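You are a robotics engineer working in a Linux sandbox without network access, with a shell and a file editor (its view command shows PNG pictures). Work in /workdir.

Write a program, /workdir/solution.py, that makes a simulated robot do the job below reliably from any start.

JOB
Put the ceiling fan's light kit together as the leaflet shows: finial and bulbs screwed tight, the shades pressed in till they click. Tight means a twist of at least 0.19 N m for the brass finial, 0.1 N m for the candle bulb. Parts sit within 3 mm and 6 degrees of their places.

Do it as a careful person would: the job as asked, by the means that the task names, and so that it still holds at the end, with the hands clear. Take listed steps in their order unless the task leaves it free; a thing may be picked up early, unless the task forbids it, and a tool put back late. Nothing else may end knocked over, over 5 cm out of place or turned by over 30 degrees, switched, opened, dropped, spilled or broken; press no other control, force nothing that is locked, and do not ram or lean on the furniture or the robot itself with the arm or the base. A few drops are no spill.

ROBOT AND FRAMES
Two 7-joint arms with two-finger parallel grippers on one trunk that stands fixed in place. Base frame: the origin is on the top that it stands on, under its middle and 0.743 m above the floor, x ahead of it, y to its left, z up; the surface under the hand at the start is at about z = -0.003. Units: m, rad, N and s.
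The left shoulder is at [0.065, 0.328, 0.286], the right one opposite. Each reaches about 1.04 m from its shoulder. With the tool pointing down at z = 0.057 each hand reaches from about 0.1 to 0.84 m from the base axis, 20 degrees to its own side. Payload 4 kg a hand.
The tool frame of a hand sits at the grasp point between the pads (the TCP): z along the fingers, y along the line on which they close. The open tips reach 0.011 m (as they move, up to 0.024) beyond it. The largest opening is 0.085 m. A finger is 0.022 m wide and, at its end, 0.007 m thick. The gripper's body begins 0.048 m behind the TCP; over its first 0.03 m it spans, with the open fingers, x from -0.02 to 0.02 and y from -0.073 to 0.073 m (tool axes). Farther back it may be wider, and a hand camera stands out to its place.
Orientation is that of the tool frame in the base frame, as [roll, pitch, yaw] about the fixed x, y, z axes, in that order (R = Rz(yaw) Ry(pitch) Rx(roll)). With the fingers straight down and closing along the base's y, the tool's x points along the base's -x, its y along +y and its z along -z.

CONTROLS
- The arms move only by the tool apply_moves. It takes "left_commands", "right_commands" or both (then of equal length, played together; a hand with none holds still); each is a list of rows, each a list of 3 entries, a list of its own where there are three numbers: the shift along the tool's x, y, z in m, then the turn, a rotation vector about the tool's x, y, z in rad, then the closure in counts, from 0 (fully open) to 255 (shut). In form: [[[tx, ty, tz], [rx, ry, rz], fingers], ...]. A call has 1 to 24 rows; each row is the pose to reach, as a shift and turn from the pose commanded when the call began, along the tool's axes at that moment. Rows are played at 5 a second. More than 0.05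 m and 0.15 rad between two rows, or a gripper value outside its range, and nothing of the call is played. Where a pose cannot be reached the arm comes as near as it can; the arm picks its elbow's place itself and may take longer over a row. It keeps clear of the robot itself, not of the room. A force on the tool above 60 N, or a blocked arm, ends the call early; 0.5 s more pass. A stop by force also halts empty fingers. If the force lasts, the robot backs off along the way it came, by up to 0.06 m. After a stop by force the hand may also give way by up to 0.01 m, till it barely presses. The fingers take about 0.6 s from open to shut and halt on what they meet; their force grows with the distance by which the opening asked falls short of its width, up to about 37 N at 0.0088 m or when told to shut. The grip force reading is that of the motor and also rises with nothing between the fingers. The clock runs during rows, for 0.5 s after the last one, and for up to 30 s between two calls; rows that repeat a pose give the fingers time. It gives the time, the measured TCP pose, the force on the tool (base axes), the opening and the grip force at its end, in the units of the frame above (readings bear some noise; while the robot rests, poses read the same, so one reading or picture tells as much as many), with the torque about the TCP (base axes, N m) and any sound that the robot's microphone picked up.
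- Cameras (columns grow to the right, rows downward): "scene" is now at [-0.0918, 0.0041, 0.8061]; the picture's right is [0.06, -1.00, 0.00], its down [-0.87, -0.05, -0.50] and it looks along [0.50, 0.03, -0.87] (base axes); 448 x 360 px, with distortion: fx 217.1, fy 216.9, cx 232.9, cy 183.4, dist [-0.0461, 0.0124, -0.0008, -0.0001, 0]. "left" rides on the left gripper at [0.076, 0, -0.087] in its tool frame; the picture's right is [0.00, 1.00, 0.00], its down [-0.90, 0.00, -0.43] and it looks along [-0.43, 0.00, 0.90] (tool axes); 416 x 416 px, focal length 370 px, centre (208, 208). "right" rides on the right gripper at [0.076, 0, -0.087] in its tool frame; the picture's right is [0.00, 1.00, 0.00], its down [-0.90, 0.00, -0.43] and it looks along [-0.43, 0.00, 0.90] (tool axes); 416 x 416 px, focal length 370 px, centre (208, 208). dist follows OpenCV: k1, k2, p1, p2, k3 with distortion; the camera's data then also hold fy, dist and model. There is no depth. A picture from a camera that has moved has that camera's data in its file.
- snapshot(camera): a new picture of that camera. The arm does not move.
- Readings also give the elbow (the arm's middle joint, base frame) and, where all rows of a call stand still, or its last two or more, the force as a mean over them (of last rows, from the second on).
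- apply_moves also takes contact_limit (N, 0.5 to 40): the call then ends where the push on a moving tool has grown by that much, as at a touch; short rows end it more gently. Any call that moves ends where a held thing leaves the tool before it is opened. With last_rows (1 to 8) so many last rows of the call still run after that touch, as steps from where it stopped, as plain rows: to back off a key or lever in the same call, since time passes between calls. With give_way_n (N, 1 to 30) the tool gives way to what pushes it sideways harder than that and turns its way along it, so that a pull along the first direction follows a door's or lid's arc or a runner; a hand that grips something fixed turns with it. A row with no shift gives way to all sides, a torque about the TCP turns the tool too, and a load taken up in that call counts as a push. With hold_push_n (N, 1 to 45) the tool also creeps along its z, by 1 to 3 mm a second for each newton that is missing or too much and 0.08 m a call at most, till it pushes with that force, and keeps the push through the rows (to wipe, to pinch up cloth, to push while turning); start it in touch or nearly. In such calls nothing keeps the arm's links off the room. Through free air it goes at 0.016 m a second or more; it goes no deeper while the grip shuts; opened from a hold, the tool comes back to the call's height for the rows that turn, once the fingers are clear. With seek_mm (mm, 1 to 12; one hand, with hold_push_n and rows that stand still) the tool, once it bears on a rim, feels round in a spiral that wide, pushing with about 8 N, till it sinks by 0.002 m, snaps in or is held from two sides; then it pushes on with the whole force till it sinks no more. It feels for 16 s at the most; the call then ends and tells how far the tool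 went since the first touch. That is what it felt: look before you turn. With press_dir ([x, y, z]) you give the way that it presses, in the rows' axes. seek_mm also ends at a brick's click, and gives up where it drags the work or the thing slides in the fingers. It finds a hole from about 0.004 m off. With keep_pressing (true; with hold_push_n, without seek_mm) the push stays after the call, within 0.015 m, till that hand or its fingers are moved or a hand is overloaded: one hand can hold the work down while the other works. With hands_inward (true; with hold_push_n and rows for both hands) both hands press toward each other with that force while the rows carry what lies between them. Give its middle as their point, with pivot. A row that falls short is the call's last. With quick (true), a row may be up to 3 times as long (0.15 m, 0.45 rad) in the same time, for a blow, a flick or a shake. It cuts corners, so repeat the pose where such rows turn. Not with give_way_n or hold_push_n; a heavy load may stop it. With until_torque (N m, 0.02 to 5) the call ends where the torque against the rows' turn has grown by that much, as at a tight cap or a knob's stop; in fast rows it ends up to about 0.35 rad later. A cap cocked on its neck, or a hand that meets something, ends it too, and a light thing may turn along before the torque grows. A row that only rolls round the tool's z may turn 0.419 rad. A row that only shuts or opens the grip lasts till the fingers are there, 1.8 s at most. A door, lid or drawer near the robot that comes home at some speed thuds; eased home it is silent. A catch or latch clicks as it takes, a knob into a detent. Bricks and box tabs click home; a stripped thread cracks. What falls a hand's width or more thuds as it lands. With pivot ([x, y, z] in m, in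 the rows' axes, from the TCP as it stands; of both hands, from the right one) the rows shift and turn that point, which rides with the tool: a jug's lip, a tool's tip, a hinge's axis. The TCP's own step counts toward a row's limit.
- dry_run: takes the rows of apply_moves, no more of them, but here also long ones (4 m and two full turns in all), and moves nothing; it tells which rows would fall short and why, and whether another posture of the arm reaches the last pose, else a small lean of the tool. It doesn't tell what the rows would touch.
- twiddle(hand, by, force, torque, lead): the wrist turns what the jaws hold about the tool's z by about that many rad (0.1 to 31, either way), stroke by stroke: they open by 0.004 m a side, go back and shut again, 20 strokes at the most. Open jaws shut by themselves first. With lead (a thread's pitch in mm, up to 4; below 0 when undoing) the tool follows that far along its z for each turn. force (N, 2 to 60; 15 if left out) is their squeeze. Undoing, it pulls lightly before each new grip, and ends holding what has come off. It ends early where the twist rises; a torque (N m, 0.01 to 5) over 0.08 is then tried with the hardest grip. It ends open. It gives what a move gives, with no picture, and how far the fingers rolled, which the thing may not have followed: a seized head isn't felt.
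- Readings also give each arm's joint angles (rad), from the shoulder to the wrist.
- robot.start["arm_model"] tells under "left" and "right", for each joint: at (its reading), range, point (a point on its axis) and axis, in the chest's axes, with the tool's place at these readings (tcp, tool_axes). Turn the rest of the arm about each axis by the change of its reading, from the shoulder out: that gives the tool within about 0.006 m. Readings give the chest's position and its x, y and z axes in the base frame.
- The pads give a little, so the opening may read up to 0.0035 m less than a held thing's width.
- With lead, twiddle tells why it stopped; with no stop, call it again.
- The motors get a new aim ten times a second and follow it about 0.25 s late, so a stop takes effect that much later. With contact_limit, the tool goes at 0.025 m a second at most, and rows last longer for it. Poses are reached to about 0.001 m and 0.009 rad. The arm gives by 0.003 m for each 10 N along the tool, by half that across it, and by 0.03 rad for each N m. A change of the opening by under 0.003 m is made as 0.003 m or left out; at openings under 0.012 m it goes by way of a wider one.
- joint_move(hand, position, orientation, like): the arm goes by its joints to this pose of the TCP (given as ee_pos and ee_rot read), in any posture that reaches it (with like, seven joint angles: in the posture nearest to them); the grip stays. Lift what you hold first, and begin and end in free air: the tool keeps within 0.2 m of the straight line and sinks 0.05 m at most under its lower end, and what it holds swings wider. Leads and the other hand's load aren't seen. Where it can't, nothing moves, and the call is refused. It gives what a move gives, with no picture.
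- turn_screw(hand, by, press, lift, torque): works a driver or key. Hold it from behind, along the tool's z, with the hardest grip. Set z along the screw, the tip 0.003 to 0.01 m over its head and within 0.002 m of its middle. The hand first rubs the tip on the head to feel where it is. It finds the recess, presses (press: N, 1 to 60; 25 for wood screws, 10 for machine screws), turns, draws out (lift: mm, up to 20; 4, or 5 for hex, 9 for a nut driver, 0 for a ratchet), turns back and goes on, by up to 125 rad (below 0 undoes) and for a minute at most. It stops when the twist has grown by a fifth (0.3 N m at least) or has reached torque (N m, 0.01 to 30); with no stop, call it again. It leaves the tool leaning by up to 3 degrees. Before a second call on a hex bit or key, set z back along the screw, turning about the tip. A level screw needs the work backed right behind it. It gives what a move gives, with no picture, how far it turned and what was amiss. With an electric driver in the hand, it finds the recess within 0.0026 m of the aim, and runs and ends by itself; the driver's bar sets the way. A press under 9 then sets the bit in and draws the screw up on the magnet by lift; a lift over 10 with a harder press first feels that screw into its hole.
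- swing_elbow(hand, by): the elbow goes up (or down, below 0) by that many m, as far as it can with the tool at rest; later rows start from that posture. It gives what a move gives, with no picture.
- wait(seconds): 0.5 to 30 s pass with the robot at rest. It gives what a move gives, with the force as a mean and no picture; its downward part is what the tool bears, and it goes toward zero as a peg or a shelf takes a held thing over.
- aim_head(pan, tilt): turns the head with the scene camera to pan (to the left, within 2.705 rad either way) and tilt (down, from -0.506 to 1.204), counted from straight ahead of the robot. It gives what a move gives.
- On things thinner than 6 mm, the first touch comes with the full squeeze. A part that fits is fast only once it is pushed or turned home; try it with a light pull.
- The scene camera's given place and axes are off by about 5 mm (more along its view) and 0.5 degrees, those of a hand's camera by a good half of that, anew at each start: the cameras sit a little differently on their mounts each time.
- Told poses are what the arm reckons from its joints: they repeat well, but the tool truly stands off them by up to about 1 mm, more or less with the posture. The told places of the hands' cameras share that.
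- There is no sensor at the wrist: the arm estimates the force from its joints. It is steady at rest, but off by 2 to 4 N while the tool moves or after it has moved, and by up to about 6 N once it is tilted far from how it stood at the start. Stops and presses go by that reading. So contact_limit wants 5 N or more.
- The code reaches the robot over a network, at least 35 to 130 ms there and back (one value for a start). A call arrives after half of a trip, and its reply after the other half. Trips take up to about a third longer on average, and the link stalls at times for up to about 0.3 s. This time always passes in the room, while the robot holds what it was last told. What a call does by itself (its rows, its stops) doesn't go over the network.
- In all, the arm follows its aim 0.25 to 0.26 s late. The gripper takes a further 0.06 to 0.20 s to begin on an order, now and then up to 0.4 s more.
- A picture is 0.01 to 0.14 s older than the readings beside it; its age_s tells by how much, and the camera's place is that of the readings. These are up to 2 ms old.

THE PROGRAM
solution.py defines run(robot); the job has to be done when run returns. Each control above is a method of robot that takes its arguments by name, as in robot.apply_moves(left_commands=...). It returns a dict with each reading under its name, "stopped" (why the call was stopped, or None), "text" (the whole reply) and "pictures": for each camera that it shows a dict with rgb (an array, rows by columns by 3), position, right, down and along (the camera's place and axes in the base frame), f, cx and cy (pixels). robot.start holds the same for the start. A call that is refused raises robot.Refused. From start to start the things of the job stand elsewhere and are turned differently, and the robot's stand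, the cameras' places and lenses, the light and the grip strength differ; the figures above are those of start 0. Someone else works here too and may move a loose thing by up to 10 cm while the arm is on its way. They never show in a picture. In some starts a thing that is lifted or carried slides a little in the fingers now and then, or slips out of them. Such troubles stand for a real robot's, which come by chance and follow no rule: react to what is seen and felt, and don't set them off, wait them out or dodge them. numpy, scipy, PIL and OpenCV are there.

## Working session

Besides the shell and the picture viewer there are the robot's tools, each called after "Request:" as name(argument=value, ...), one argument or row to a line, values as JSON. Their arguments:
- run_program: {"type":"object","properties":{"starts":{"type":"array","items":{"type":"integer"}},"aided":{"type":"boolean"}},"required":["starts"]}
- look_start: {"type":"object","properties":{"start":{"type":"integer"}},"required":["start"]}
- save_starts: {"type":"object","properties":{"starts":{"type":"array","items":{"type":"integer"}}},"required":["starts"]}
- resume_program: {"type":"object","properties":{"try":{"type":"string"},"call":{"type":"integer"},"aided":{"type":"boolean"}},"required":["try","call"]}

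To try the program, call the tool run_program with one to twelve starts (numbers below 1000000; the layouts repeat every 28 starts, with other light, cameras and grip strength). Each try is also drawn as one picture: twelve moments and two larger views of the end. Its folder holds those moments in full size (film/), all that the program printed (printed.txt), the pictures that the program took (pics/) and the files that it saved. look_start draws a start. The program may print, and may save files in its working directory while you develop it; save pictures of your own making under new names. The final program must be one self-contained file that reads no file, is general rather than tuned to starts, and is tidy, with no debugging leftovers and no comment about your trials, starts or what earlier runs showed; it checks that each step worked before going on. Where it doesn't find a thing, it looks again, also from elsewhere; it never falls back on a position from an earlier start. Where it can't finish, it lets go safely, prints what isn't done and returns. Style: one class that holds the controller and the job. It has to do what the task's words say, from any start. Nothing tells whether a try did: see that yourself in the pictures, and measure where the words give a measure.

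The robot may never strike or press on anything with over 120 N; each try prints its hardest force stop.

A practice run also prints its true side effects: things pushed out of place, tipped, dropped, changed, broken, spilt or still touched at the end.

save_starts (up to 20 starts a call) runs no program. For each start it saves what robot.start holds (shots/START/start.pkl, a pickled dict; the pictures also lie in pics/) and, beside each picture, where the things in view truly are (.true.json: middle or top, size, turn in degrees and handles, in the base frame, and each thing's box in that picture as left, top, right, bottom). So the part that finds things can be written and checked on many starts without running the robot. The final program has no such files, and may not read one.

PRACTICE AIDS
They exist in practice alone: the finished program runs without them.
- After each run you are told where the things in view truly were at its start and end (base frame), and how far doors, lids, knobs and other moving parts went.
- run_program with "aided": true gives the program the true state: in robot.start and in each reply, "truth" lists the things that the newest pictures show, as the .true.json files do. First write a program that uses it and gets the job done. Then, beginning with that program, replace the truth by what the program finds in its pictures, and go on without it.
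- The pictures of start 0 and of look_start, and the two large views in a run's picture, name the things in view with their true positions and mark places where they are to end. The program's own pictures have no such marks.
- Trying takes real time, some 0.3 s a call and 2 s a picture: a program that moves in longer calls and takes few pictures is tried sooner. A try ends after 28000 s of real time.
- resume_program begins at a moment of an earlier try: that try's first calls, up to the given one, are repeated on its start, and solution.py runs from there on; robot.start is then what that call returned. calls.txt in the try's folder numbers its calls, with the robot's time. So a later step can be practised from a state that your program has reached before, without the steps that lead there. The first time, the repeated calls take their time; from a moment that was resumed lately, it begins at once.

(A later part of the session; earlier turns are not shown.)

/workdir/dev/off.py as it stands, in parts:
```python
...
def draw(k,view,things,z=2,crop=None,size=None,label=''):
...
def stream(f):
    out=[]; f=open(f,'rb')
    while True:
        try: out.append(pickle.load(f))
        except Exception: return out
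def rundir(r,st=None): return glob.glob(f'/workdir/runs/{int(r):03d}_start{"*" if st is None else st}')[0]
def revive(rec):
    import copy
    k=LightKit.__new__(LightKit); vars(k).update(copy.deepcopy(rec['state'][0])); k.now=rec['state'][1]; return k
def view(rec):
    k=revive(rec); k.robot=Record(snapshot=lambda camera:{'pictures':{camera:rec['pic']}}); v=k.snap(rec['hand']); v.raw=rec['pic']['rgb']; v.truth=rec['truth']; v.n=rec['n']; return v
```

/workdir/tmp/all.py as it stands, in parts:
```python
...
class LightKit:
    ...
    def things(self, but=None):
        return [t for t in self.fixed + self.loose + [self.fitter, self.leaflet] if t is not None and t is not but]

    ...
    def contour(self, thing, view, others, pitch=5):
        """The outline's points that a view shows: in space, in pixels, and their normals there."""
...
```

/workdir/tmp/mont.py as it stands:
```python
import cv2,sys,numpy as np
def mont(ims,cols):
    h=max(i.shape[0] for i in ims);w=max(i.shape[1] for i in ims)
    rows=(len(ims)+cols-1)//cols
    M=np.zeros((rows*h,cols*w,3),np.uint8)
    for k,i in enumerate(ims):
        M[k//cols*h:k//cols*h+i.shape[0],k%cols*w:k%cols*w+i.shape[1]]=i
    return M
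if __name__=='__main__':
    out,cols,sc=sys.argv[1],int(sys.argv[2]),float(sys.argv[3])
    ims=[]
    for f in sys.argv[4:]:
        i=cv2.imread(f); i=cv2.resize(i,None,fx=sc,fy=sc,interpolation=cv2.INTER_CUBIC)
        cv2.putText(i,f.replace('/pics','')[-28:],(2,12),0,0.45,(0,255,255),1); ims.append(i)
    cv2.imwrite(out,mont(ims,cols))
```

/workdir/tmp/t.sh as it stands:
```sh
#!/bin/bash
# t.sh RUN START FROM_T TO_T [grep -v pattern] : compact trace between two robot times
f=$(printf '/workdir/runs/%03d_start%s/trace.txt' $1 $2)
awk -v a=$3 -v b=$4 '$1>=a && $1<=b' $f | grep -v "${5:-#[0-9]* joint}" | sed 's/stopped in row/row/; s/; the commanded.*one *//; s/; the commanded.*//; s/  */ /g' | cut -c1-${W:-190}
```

```bash
cd /workdir && for k in finial bulb cover shade board fitter leaflet; do echo -n "$k: "; cat runs/04[0345]_start*/trace.txt | grep "found <$k" | sed 's/ err.*//; s/>//' | awk '{print $NF}' | sort | uniq -c | awk '{printf "%s×%s ", $2, $1}'; echo; done; grep "found <" runs/04[0345]_start*/trace.txt | grep "\] 0\.\(4\|5[0-2]\)" | grep -v holder | sed 's/  */ /g' | cut -c1-170
```

```text
finial: 0.46×1 0.47×1 0.48×1 0.49×3 0.50×2 0.52×3 0.53×1 0.54×2 0.55×2 0.57×3 0.59×4 0.60×4 0.61×3 0.62×3 0.63×8 0.64×3 0.65×2 0.66×3 0.70×1 
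bulb: 0.45×1 0.46×2 0.47×1 0.48×2 0.50×1 0.51×2 0.52×3 0.53×2 0.54×2 0.55×4 0.56×3 0.57×1 0.58×4 0.59×1 0.60×2 0.61×8 0.62×9 0.63×10 0.64×11 0.65×9 0.66×6 0.67×2 0.68×11 0.69×14 0.70×16 0.71×16 0.72×17 0.73×12 0.74×8 0.75×8 0.76×7 0.77×3 0.78×8 0.79×4 0.81×1 0.82×2 0.83×1 
cover: 0.53×1 0.65×1 0.66×1 0.69×1 0.70×2 0.72×2 0.73×1 0.74×1 0.75×1 0.76×4 0.77×4 0.78×1 0.79×4 0.80×6 0.81×3 0.82×4 0.83×5 0.84×1 0.85×2 
shade: 0.48×1 0.49×1 0.55×1 0.56×1 0.61×2 0.62×2 0.63×4 0.64×1 0.65×2 0.66×2 0.67×8 0.68×11 0.69×7 0.70×4 0.71×4 0.72×5 0.73×7 0.74×3 0.75×3 0.76×7 0.77×7 0.78×6 0.79×16 0.80×9 0.81×5 0.82×12 0.83×13 0.84×9 0.85×7 0.86×8 0.87×7 0.88×8 0.89×3 
board: 0.48×1 0.50×3 0.51×3 0.52×2 0.53×4 0.54×2 0.55×4 0.56×2 0.57×3 0.58×1 0.60×3 0.62×6 0.63×5 0.64×6 0.65×3 0.67×4 0.68×2 0.69×1 0.70×2 0.72×1 0.73×4 0.74×1 0.75×3 
fitter: 0.57×1 0.58×1 0.60×2 0.61×1 0.62×3 0.63×5 0.64×7 0.65×2 0.66×5 0.67×6 0.68×1 0.69×1 0.70×3 0.71×2 0.72×1 0.73×1 
leaflet: 0.45×2 0.48×1 0.49×2 0.50×1 0.51×2 0.52×1 0.53×7 0.54×8 0.55×3 0.56×6 0.57×5 0.58×5 0.59×8 0.60×2 0.62×1 0.63×1 
runs/040_start12/trace.txt: 38.5 16 found <leaflet [0.5222 0.0139 0.0505] [0.98 0.18 0. ] 0.51>
runs/040_start12/trace.txt: 101.1 24 found <bulb [0.3837 0.1704 0.0175] [-0.17 0.93 0.33] 0.52 err[ 6.3 0.6 -5.5]>
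runs/040_start13/trace.txt: 40.1 17 found <leaflet [ 0.3182 -0.1235 0.0475] [ 0.98 -0.19 0. ] 0.49>
runs/040_start4/trace.txt: 39.9 15 found <leaflet [ 0.2827 -0.1309 0.0495] [ 0.99 -0.16 0. ] 0.48>
runs/040_start4/trace.txt: 102.7 22 found <bulb [0.0761 0.2372 0.0186] [-0.55 -0.73 0.41] 0.50 err[-3.1 0.8 -5.6]>
runs/040_start8/trace.txt: 102.5 30 found <finial [0.2034 0.2686 0.0167] [-0.04 -0.06 1. ] 0.50 err[1.6 0.4 3.3]>
runs/040_start8/trace.txt:1495.9 186 found <shade [0.8729 0.2138 0.0432] [-0.01 -0.01 1. ] 0.48 err[-2.9 -2.8 1.8]>
runs/043_start12/trace.txt: 38.7 16 found <leaflet [ 0.4054 -0.0094 0.0515] [0.98 0.2 0. ] 0.45>
runs/043_start28/trace.txt: 119.4 26 found <board [0.2486 0.1412 0.0034] [-1. 0.09 0. ] 0.50 err[ 3.4 41.8 4.6]>
runs/043_start28/trace.txt: 119.4 34 found <bulb [0.1915 0.022 0.019 ] [ 0.45 -0.81 0.37] 0.46 err[-2.5 -1. -7. ]>
runs/043_start28/trace.txt: 119.4 38 found <finial [0.1619 0.2925 0.0131] [0.95 0.31 0.03] 0.46 err[ 4.1 2.5 -4.1]>
runs/043_start33/trace.txt: 106.4 41 found <finial [0.1918 0.3032 0.0145] [0.99 0.13 0.02] 0.50 err[ 0.2 -1.2 3.5]>
runs/043_start4/trace.txt: 103.8 34 found <bulb [0.1609 0.0702 0.0201] [ 0.1 -0.91 0.4 ] 0.52 err[ 0.1 -0.2 -1.1]>
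runs/043_start4/trace.txt: 103.8 34 found <bulb [0.0762 0.2373 0.0186] [-0.55 -0.73 0.41] 0.48 err[-3.2 0.7 -5.6]>
runs/043_start41/trace.txt: 45.3 14 found <leaflet [ 0.4213 -0.1414 0.0477] [ 0.98 -0.18 0. ] 0.52>
runs/043_start41/trace.txt: 110.8 28 found <board [ 0.2297 0.1577 -0.0018] [-1. 0.08 0. ] 0.51 err[ 3.3 48.3 6.8]>
runs/044_start12/trace.txt: 38.2 16 found <leaflet [ 0.4043 -0.0085 0.052 ] [0.98 0.2 0. ] 0.45>
runs/044_start12/trace.txt: 101.0 34 found <bulb [0.3841 0.171 0.0172] [-0.2 0.91 0.35] 0.51 err[ 5.9 -0. -5.2]>
runs/044_start2/trace.txt: 39.3 15 found <leaflet [ 0.6267 -0.0502 0.0541] [1. 0.02 0. ] 0.51>
runs/044_start2/trace.txt: 105.7 29 found <board [0.2672 0.1967 0.0042] [-1. -0.06 0. ] 0.52 err[-2.2 46.3 4.8]>
runs/044_start2/trace.txt: 309.6 72 found <finial [0.1461 0.3693 0.0127] [ 0.66 0.75 -0.01] 0.52 err[-0.1 1.7 -1.7]>
runs/044_start2/trace.txt: 346.3 73 found <finial [0.1474 0.3728 0.0128] [0.9 0.42 0.14] 0.49 err[-1.4 -1.8 -1.8]>
runs/044_start28/trace.txt: 118.7 25 found <board [0.2483 0.1411 0.0034] [-1. 0.09 0. ] 0.51 err[ 3.7 41.9 4.6]>
runs/044_start28/trace.txt: 118.7 33 found <bulb [0.1907 0.0215 0.0176] [ 0.46 -0.81 0.37] 0.45 err[-1.7 -0.5 -5.6]>
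runs/044_start28/trace.txt: 118.7 38 found <finial [0.162 0.2926 0.0126] [0.94 0.34 0.04] 0.47 err[ 4. 2.4 -3.6]>
runs/044_start28/trace.txt: 269.9 53 found <finial [0.1665 0.2951 0.0116] [0.94 0.32 0.11] 0.49 err[-0.5 -0.1 -2.6]>
runs/044_start33/trace.txt: 102.3 40 found <finial [0.1917 0.3028 0.0154] [0.99 0.1 0. ] 0.52 err[ 0.3 -0.8 2.6]>
runs/044_start4/trace.txt: 103.5 33 found <bulb [0.1609 0.0701 0.0203] [ 0.1 -0.91 0.41] 0.51 err[ 0.1 -0.1 -1.3]>
runs/044_start4/trace.txt: 103.5 33 found <bulb [0.0763 0.237 0.019 ] [-0.57 -0.73 0.39] 0.47 err[-3.3 1. -6. ]>
runs/044_start4/trace.txt: 318.0 64 found <bulb [0.0732 0.2351 0.017 ] [ 0.76 0.65 -0.05] 0.46 err[-0.2 2.9 -4. ]>
runs/044_start41/trace.txt: 110.9 27 found <board [ 0.2297 0.1574 -0.0018] [-1. 0.08 0. ] 0.51 err[ 3.3 48.6 6.8]>
runs/045_start112/trace.txt: 119.6 35 found <bulb [0.1885 0.019 0.0171] [ 0.44 -0.82 0.36] 0.48>
runs/045_start115/trace.txt: 41.7 15 found <leaflet [ 0.5709 -0.1525 0.05 ] [ 0.95 -0.33 0. ] 0.50>
runs/045_start115/trace.txt: 935.4 106 found <bulb [ 0.1822 -0.0268 0.0184] [-0.55 -0.83 0.08] 0.52>
runs/045_start118/trace.txt: 40.0 15 found <leaflet [ 0.5273 -0.0796 0.0498] [ 0.97 -0.25 0. ] 0.49>
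runs/045_start119/trace.txt: 99.8 25 found <board [ 0.2637 0.207 -0.0027] [-1. 0.04 0. ] 0.50>
runs/045_start119/trace.txt: 99.8 38 found <finial [0.1889 0.317 0.0082] [-0.64 -0.77 0.03] 0.48>
runs/045_start122/trace.txt: 110.5 28 found <board [0.2774 0.2067 0.0044] [-1. -0.1 0. ] 0.50>
runs/045_start124/trace.txt: 101.7 37 found <finial [0.1936 0.2182 0.0152] [-0.11 0.99 0.11] 0.49>
runs/045_start124/trace.txt:1309.9 121 found <shade [0.7435 0.3096 0.0442] [ 0. -0. 1.] 0.49>
runs/045_start14/trace.txt: 104.0 39 found <finial [0.2566 0.2813 0.0069] [ 0.11 -0.99 0.08] 0.52>
runs/045_start16/trace.txt: 103.1 29 found <board [0.2897 0.1951 0.0038] [ 1. -0. 0.] 0.48>
runs/045_start17/trace.txt: 104.1 28 found <board [0.2184 0.1713 0.0001] [-1. -0.03 0. ] 0.52>
```

```bash
cd /workdir && cat > tmp/lf.py <<'E'
exec(open('/workdir/dev/off.py').read())
ims=[]
for run,st in ((44,12),(44,2),(45,115),(45,118)):
    S=stream(rundir(run,st)+'/views.pkl')[:13]; k=revive(S[12])
    for n in range(4):
        v=view(S[n]); im=draw(k,v,[],1.1,label=f'{st} v{n}')
        for u in (k.contour(k.leaflet,v,k.things())[1]+.5)*1.1: cv2.circle(im,(int(u[0]),int(u[1])),1,(0,0,255),-1)
        ims.append(im)
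cv2.imwrite('tmp/v.png',mont(ims,4))
for d in sorted(glob.glob('runs/044_start*')):
    S=stream(d+'/views.pkl')[:13]; k=revive(S[12]); t=[t for r in S for t in r['truth'] if 'leaflet' in t['name']][0]
    print(d[9:],np.round(t['size'],3),t['yaw'],'%.1f'%(np.degrees(np.arctan2(k.leaflet.R[1,0],k.leaflet.R[0,0]))),np.round(k.leaflet.R.T@(np.array(t['centre'])-k.leaflet.p),3),'%.2f'%k.leaflet.score,'%.2f'%k.scale,np.round(k.leaflet.p[2]-k.table,4), np.round(k.leaflet.p-k.fitter.p,2))
E
python tmp/lf.py
```

```text
start1 [0.42  0.193 0.265] -170.0 10.0 [ 0.001 -0.097  0.128] 0.59 1.03 0.0045 [-0.09 -0.21  0.  ]
start12 [0.42  0.193 0.265] -169.0 11.5 [ 0.    -0.096  0.128] 0.59 0.97 0.0053 [-0.02 -0.18  0.01]
start2 [0.42  0.193 0.265] -179.0 1.1 [-0.008 -0.094  0.127] 0.51 1.02 0.0057 [ 0.12 -0.17  0.01]
start28 [0.42  0.193 0.265] 175.0 -5.0 [ 0.    -0.097  0.128] 0.54 0.94 0.0037 [-0.02 -0.15  0.  ]
start31 [0.42  0.193 0.265] 162.0 -19.2 [ 0.002 -0.092  0.13 ] 0.54 0.98 0.0023 [ 0.1 -0.2  0. ]
start33 [0.42  0.193 0.265] -178.0 1.6 [ 0.    -0.095  0.13 ] 0.57 1.00 0.0017 [-0.06 -0.21  0.  ]
start36 [0.42  0.193 0.265] -174.0 5.4 [-0.    -0.097  0.129] 0.56 1.00 0.0031 [ 0.06 -0.18  0.  ]
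start37 [0.42  0.193 0.265] -179.0 1.5 [ 0.001 -0.101  0.128] 0.59 1.01 0.0042 [-0.02 -0.21  0.  ]
start4 [0.42  0.193 0.265] 171.0 -8.8 [-0.001 -0.094  0.128] 0.53 0.95 0.0053 [-0.04 -0.16  0.01]
start41 [0.42  0.193 0.265] 170.0 -10.2 [ 0.001 -0.097  0.127] 0.54 1.06 0.0047 [-0.08 -0.14  0.  ]
start57 [0.42  0.193 0.265] -170.0 9.9 [ 0.002 -0.098  0.127] 0.56 1.03 0.0054 [-0.09 -0.21  0.01]
start6 [0.42  0.193 0.265] 165.0 -15.4 [ 0.002 -0.09   0.125] 0.58 0.98 0.0076 [ 0.04 -0.19  0.01]
```

View /workdir/tmp/v.png

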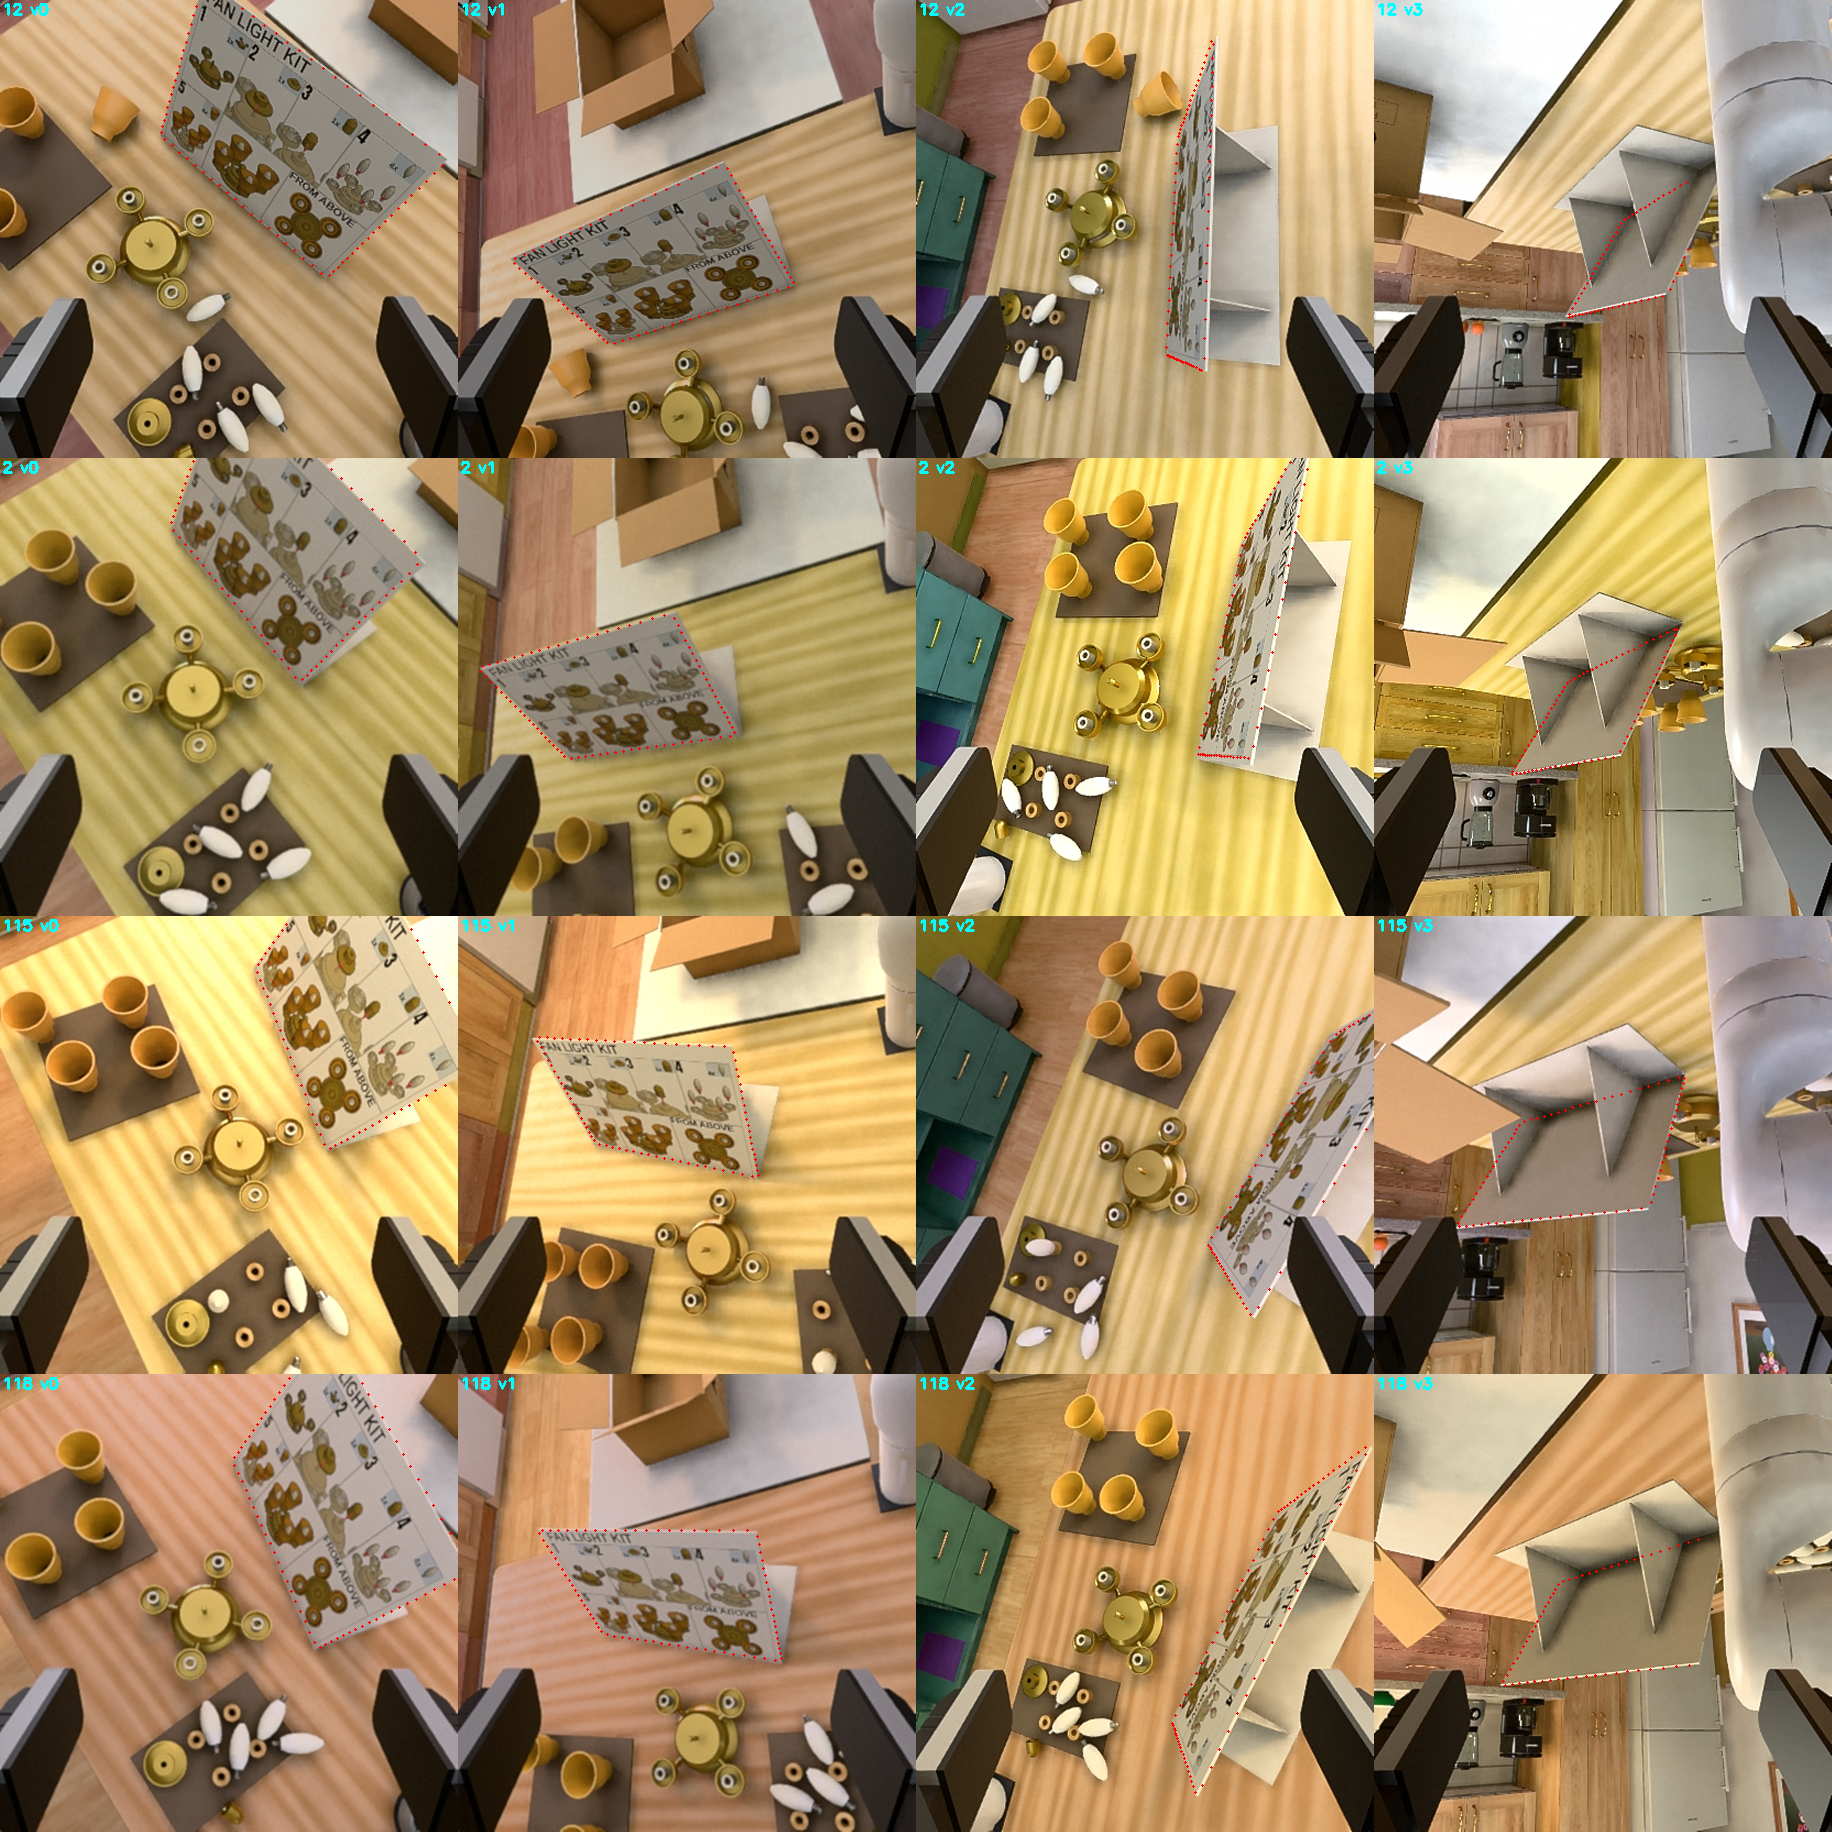

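```bash
cd /workdir && W=170 tmp/t.sh 45 115 0 50 'xxx'; for d in runs/04[045]_start*; do f=$(grep -m1 "found <fitter" $d/trace.txt | sed 's/.*fitter \[ *//; s/\].*//'); grep -A8 ">put_down" $d/trace.txt | grep "changed by" | sed 's/.*apply . \[//; s/\].*//; s/,//g' | while read l; do echo "$f $l" | awk -v d=${d#runs/} '{printf "%s(%.2f,%.2f) ", d, $4-$1, $5-$2}'; done; done; echo;  for n in 0 1 2 3; do grep -h "snap .* v$n " runs/04[45]_start*/trace.txt | sed 's/.*snap//; s/  */ /g' | sort | awk 'NR%4==0'; done
```

```text
 0.0 0 >get_ready
 1.3 0 #1 apply l [0.3989, 0.3694, 0.36] F[-2.1, 2.1, -1.2] M-0.01 w0.0851 rows1 
 2.5 0 #2 apply r [0.4546, -0.0718, 0.3603] F[-0.2, 1.2, -1.1] M-0.04 w0.0851 rows3 
 9.4 0 #3 joint l [0.3258, 0.4914, 0.4511] dq 0.09 q[-0.46 -0.11 0.07 1.51 0.01 1.59 1.99] 
 12.5 0 #4 joint r [0.3256, -0.4918, 0.4518] dq 0.06 q[-0.49 -0.1 0.05 1.5 0. 1.6 2. ] 
 18.4 0 #5 joint l [0.3191, 0.1769, 0.6162] dq 0.01 q[ 0.32 -0.39 -0. 1.37 -0.21 1.47 0.26] 
 18.4 0 snap left v0 [0.319 0.176 0.733] [ 0.22 -0.16 -0.96]
 21.8 0 #7 joint l [0.214, 0.0834, 0.6612] dq 0.02 q[ 0.54 -0.42 0. 1.3 -0.44 1.53 1.09] 
 21.8 0 snap left v1 [0.164 0.086 0.766] [ 0.4 -0.29 -0.87]
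 25.3 0 #9 joint l [0.3261, 0.4914, 0.4511] dq 0.05 q[-0.5 -0.1 0.04 1.51 0. 1.6 1.09] 
 30.8 0 #10 joint r [0.3861, -0.2522, 0.6018] dq 0.04 q[-0.49 -0.28 -0.02 1.46 -0.76 1.58 0.41] 
 30.8 0 snap right v2 [ 0.4 -0.301 0.706] [ 0.15 0.47 -0.87]
 33.9 0 #12 joint r [0.2657, -0.5414, 0.4324] dq 0.09 q[-1.25 0. 0.08 1.6 -0.51 1.74 0.05] 
 36.7 0 #13 joint r [0.0118, -0.5252, 0.3415] dq 0.08 q[-2.13 0.29 0.08 1.74 -0.26 1.91 -0.28] 
 36.7 0 snap right v3 [-0.082 -0.592 0.344] [ 0.77 0.56 -0.3 ]
 41.7 0 #15 joint r [0.3266, -0.4915, 0.4513] dq 0.04 q[-0.52 -0.1 0.03 1.5 0. 1.6 -0.29] 
 41.7 7 found <fitter [0.463 0.0456 0.0499] [0.35 0.94 0. ] 0.64>
 41.7 15 found <leaflet [ 0.5709 -0.1525 0.05 ] [ 0.95 -0.33 0. ] 0.50>
040_start6(-0.33,-0.18) 040_start9(-0.29,-0.11) 040_start9(-0.25,-0.07) 044_start1(-0.20,-0.14) 044_start1(0.28,-0.23) 044_start2(-0.31,-0.12) 044_start28(0.02,0.23) 044_start31(-0.25,-0.08) 044_start33(-0.27,-0.11) 044_start33(-0.26,-0.08) 044_start36(0.02,0.19) 044_start37(-0.18,-0.11) 044_start37(-0.33,-0.10) 044_start4(-0.00,0.22) 044_start4(0.03,0.20) 044_start57(-0.20,-0.14) 044_start57(0.29,-0.23) 044_start6(-0.28,-0.11) 044_start6(0.23,-0.07) 044_start6(0.23,-0.07) 045_start112(-0.01,0.20) 045_start115(-0.28,-0.08) 045_start118(-0.28,-0.11) 045_start118(0.23,-0.07) 045_start118(-0.28,-0.16) 045_start122(-0.33,-0.16) 045_start124(0.26,0.04) 045_start14(-0.01,0.18) 045_start146(-0.28,-0.11) 045_start146(0.17,-0.05) 045_start16(-0.35,-0.12) 
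 left v0 [0.319 0.176 0.734] [ 0.22 -0.16 -0.96]
 left v0 [0.319 0.177 0.733] [ 0.22 -0.16 -0.96]
 left v0 [0.32 0.176 0.733] [ 0.22 -0.16 -0.96]
 left v0 [0.32 0.177 0.733] [ 0.21 -0.16 -0.96]
 left v0 [0.32 0.177 0.734] [ 0.21 -0.16 -0.96]
 left v1 [0.164 0.086 0.765] [ 0.4 -0.29 -0.87]
 left v1 [0.164 0.086 0.766] [ 0.4 -0.29 -0.87]
 left v1 [0.164 0.086 0.766] [ 0.4 -0.29 -0.87]
 left v1 [0.164 0.086 0.766] [ 0.41 -0.29 -0.87]
 left v1 [0.165 0.086 0.766] [ 0.4 -0.29 -0.87]
 right v2 [ 0.399 -0.3 0.705] [ 0.16 0.47 -0.87]
 right v2 [ 0.399 -0.301 0.706] [ 0.16 0.47 -0.87]
 right v2 [ 0.4 -0.3 0.705] [ 0.16 0.47 -0.87]
 right v2 [ 0.4 -0.3 0.706] [ 0.15 0.48 -0.87]
 right v2 [ 0.4 -0.301 0.706] [ 0.15 0.47 -0.87]
 right v3 [-0.082 -0.592 0.343] [ 0.78 0.56 -0.29]
 right v3 [-0.082 -0.592 0.344] [ 0.77 0.56 -0.29]
 right v3 [-0.082 -0.592 0.344] [ 0.77 0.56 -0.3 ]
 right v3 [-0.082 -0.592 0.344] [ 0.78 0.56 -0.29]
 right v3 [-0.082 -0.593 0.344] [ 0.77 0.56 -0.29]
```

```bash
cd /workdir && wc -l src/*.py && cat src/a_head.py
```

```text
  192 src/a_head.py
  212 src/b_arm.py
  266 src/c_see.py
  207 src/d_find.py
  459 src/e_job.py
 1336 total
"""Puts a ceiling fan's light kit together: cover, finial, four bulbs, four shades.

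Every part is a solid of revolution, and is found by matching its outline to the edges in
the hands' pictures. One hand fetches a part and sets it in while the other watches. Then
one hand holds the fitter while the other screws, or a hand presses till the click.
"""
import contextlib
import itertools
from types import SimpleNamespace as Record

import cv2
import numpy as np
from scipy.sparse.csgraph import dijkstra
from scipy.spatial.distance import cdist
from scipy.spatial.transform import Rotation

HANDS = ('left', 'right')
OTHER = {'left': 'right', 'right': 'left'}
UP = np.array([0.0, 0.0, 1.0])
DOWN_AXES = np.array([[0.0, 1, 0], [1, 0, 0], [0, 0, -1]])
NO_BALLS = np.zeros((0, 4))

# Sections as (radius, height) in mm for a kit of scale 1, from below outward, up and inward.
SECTION = {name: np.array(points) / 1000 for name, points in {
    'hub': [(0, 0), (66.1, 0), (66.1, 6.9), (51.7, 12), (51.7, 37.5), (44.4, 47.7), (4, 47.7), (4, 83.7),
            (0, 83.7)],
    'cup': [(0, 39), (26.2, 39), (26.2, 53.7), (23.9, 53.7), (22.2, 50.8), (22.2, 41), (10.8, 41),
            (10.8, 63.7), (5.9, 63.7), (5.9, 48), (0, 48)],
    'cover': [(5, 0), (35.9, 0), (35.9, 2.9), (33, 6), (16.9, 11), (16.9, 21.7), (5.2, 21.7), (5.2, 0)],
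    'finial': [(0, 13), (4.6, 13), (4.6, 0), (12.9, 0), (12.9, 21.3), (11.7, 26.9), (8.3, 31.9),
               (3.9, 34.9), (0, 34.9)],
    'bulb': [(0, 0), (5.4, 0), (5.4, 14.9), (8.8, 14.9), (14, 26.8), (15.6, 37), (16, 47.9), (15.3, 59.7),
             (10.8, 74.9), (3.7, 85.8), (0, 85.8)],
    'shade': [(18, 0), (21.2, 0), (21.2, 15.4), (28, 24.3), (33.9, 34.6), (36.9, 62.3), (43.4, 83.8),
              (39.6, 83.8), (34.5, 62), (31, 34), (17.8, 15), (17.8, 0)],
    'holder': [(6, 0), (13.5, 0), (13.5, 16.4), (6.1, 16.4), (6.1, 0)],
    'column': [(0, 0), (47, 0), (47, 170), (70, 230), (70, 330), (0, 330)],
    'mast': [(0, 0), (62, 0), (62, 25), (45, 30), (45, 250), (20, 900), (0, 900)],
}.items()}
CUP_CIRCLE = 0.0942
SHADE_MOUTH = 0.0396
HOLDERS = np.array([(x, y, 0.0057) for x in (-0.0365, 0.0365) for y in (-0.0605, 0.015)])
# The leaflet on its stand and the bulbs' board: the corners of the face, and the section across x.
FACE = {'leaflet': np.array([(-0.21, 0, 0.003), (0.21, 0, 0.003), (0.21, -0.148, 0.26), (-0.21, -0.148, 0.26)]),
        'board': np.array([(-1, -1, 1), (1, -1, 1), (1, 1, 1), (-1, 1, 1)]) * (0.08, 0.125, 0.006)}
PRISM = {'leaflet': np.array([(0, 0), (-0.152, 0.265), (-0.195, 0), (0, 0)]),
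         'board': np.array([(-1, -1), (1, -1), (1, 1), (-1, 1), (-1, -1)]) * (0.125, 0.006)}

# The leaflet's steps: each kind of part with its seats, the stud (None) or the cups.
SEATS = {'cover': [None], 'finial': [None], 'bulb': range(4), 'shade': range(4)}
# How high over the fitter's foot a part's lower end is: where it first may touch, on the
# seat's rim, dropped in, and home.
RISE = {'cover': Record(top=0.0837, rim=0.056, dropped=0.0477, home=0.0477),
        'finial': Record(top=0.0837, rim=0.0837, dropped=0.0788, home=0.0694),
        'bulb': Record(top=0.0637, rim=0.0637, dropped=0.0554, home=0.049),
        'shade': Record(top=0.135, rim=0.052, dropped=0.0432, home=0.0422)}
THREAD = {'finial': 0.0015, 'bulb': 0.0025}
# Ways to grip a part: where the pads meet it (radius, heights), how thick it is there, how its
# wall flares, how much wider the fingers come, and by how many degrees the hand leans off its axis.
LEANS = (0, 20, 35, 45, 55, 65, 75, 90, 105, 120, 135, 150)
GRIPS = {'cover': [Record(out=0, ups=[0.0175], width=0.0338, flare=0, slack=0.009, leans=(0, 15, 30, 45))],
         'finial': [Record(out=0, ups=[0.014], width=0.0258, flare=0, slack=0.006, leans=LEANS)],
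         'bulb': [Record(out=0, ups=[0.048, 0.04, 0.056], width=0.032, flare=0, slack=0.005, leans=LEANS)],
         'shade': [Record(out=0.0383, ups=[0.073], width=0.004, flare=0.245, slack=0.016, leans=range(-60, 61, 15)),
                   Record(out=0, ups=[0.052], width=0.073, flare=0, slack=0.008, leans=LEANS[4:])]}
# Places on a pad: across it, and back from the finger's tip.
PAD_SPOTS = np.array([(0, 0.005), (0, 0.0065), (0, 0.008), (0, 0.011), (0, 0.015), (0.003, 0.008),
                      (-0.003, 0.008), (0.0045, 0.0065), (-0.0045, 0.0065), (0.006, 0.005), (-0.006, 0.005)])

# How far a first guess may be off along and about a thing's own axes, in m and rad.
SPREAD = {'fitter': [0.01, 0.01, 0.001, 0, 0, 0.1], 'leaflet': [0.02, 0.02, 0.002, 0, 0, 0.1],
          'board': [0.01, 0.01, 0.001, 0, 0, 0.05], 'cover': [0.005, 0.005, 0.004, 0.05, 0.05, 0],
          'finial': [0.004, 0.004, 0.004, 0.2, 0.2, 0], 'bulb': [0.005, 0.005, 0.005, 0.2, 0.2, 0],
          'shade': [0.005, 0.005, 0.004, 0.1, 0.1, 0]}
# How far from a thing's middle its colour is taken, and the ranges of its share of blue and its lightness.
COLOUR = {'fitter': (0.025, (0, 0.6), (35, 255)), 'leaflet': (0.08, (0.55, 1), (35, 255)),
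          'board': (0.06, (0, 1), (0, 170)), 'cover': (0.022, (0, 0.55), (35, 255)),
          'finial': (0.008, (0, 0.55), (35, 255)), 'bulb': (0.007, (0.7, 1), (130, 255)),
          'shade': (0.02, (0, 0.5), (35, 255))}
SEEN = 0.45
FAINT = 0.35
SEARCH_SPOTS = np.array([(0.2, 0.2), (0.8, 0.2), (0.5, 0.05), (0.82, 0.38), (0.8, -0.1), (0.2, -0.1),
                         (0.42, 0.35), (0, 0.16), (0, -0.16)])

OPEN = 0.085
PADS = 48
KNUCKLE = (0.019, 0.041)
ROOM = 0.025
ALOFT = 0.27
CEILING = 0.65
BACK = 0.06
CARRY = 0.165
TOUCH = 7
HARDEST = 44
TIGHT = 0.45
STROKE = 5.0
ROLL = 0.015
TUCKED = np.array([0, -0.75, 0, 2.2, 0, 1.35, 0])
JOINT_WEIGHTS = np.array([1, 1, 1, 0.7, 0.35, 0.4, 0.15])
CAMERA_AT = np.array([0.076, 0, -0.087])
CAMERA_AXES = np.array([[0, -0.9026, -0.4305], [1, 0, 0], [0, -0.4305, 0.9026]])


def unit(v):
    return v / (np.linalg.norm(v, axis=-1, keepdims=True) + 1e-12)


def turn(vector):
    return Rotation.from_rotvec(vector).as_matrix()


def rotation_vector(matrix):
    return Rotation.from_matrix(matrix).as_rotvec()


def level(angle):
    return np.stack([np.cos(angle), np.sin(angle), np.zeros_like(angle, float)], -1)


def frame(z, x):
    """Axes with the given z, and with x as near to the given one as can be."""
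    z = unit(z)
    x = unit(x - z * (z @ x))
    return np.column_stack([x, np.cross(z, x), z])


def around(count):
    return np.arange(count) * 2 * np.pi / count


def spins(count):
    return turn(np.outer(around(count), UP))


def righting(axis):
    """The shortest turn that sets an axis upright."""
    return turn(unit(np.cross(axis, UP)) * np.arccos(np.clip(axis[2], -1, 1)))


def beyond(polygon, x, y):
    """How far points lie outside a polygon; below zero inside. A side at x = 0 may be left out."""
    (x0, y0), (dx, dy) = polygon[:-1].T[..., None], np.diff(polygon, axis=0).T[..., None]
    x, y = x - x0, y - y0
    share = np.clip((x * dx + y * dy) / (dx * dx + dy * dy), 0, 1)
    crossings = np.sum(((y < 0) != (y < dy)) & ((x * dy < y * dx) == (dy > 0)), 0)
    return np.sqrt(np.min((x - share * dx) ** 2 + (y - share * dy) ** 2, 0)) * (1 - 2 * (crossings % 2))


def apart(balls, others):
    """How far each ball (x, y, z, radius) keeps clear of the other balls."""
    batches = np.array_split(balls.reshape(-1, 4), 1 + balls.size // 4000)
    gap = np.concatenate([(cdist(batch[:, :3], others[:, :3]) - others[:, 3]).min(1) for batch in batches])
    return gap.reshape(balls.shape[:-1]) - balls[..., 3]


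def tip_reach(width):
    """How far the finger tips reach beyond the TCP at this opening."""
    return np.sqrt(0.0571 ** 2 - (width / 2 - 0.0054) ** 2) - 0.0324


def hand_balls(width):
    """Balls (x, y, z, radius in the tool frame) that stand for a hand; the pads come first."""
    tip, half = tip_reach(width), width / 2
    balls = [(x, side * (half + 0.0035), tip - z, 0.0035) for side in (-1, 1)
             for x in (-0.008, 0, 0.008) for z in (0.003, 0.011, 0.019, 0.027, 0.035)]
    balls += [(x, side * (half + 0.01), tip - z, 0.0035) for side in (-1, 1)
              for x in (-0.005, 0, 0.005) for z in (0.009, 0.016, 0.023)]
    for side in (-1, 1):
        balls += [(0, side * (half + 0.011), tip - 0.036, 0.011),
                  (0, side * (half + 0.018), tip - 0.052, 0.017),
                  (0, side * (0.04 + width / 6), -0.068, 0.022)]
    return np.array(balls + [(0, 0, -0.076, 0.028), (0, 0, -0.11, 0.045), (0, 0, -0.16, 0.047),
                             (0.076, 0, -0.095, 0.033), (0.055, 0, -0.13, 0.03)])


class LightKit:
    """The controller and the job. A step that goes wrong raises RuntimeError and is tried anew."""

    def __init__(self, robot):
        self.robot, self.now = robot, robot.start
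        self.arms = {hand: self.stretched_arm(hand) for hand in HANDS}
        self.closure = {hand: 0 for hand in HANDS}
        self.held = {hand: None for hand in HANDS}
        self.claimed = {hand: NO_BALLS for hand in HANDS}
        self.trail = {hand: [] for hand in HANDS}
        self.mount = {hand: np.zeros(6) for hand in HANDS}
        self.scale, self.table, self.floor = 1.0, 0.0, ALOFT
        self.fixed = [self.thing('mast', np.zeros(3), np.eye(3))]
        self.fixed += [self.thing('column', arm.base * [1, 1, 0], np.eye(3)) for arm in self.arms.values()]
        self.fitter, self.leaflet, self.loose, self.mounted, self.done = None, None, [], {}, set()
        self.hints, self.foiled, self.clicked, self.settled, self.tries = [], [], False, False, 0
        self.random = np.random.default_rng(0)
```

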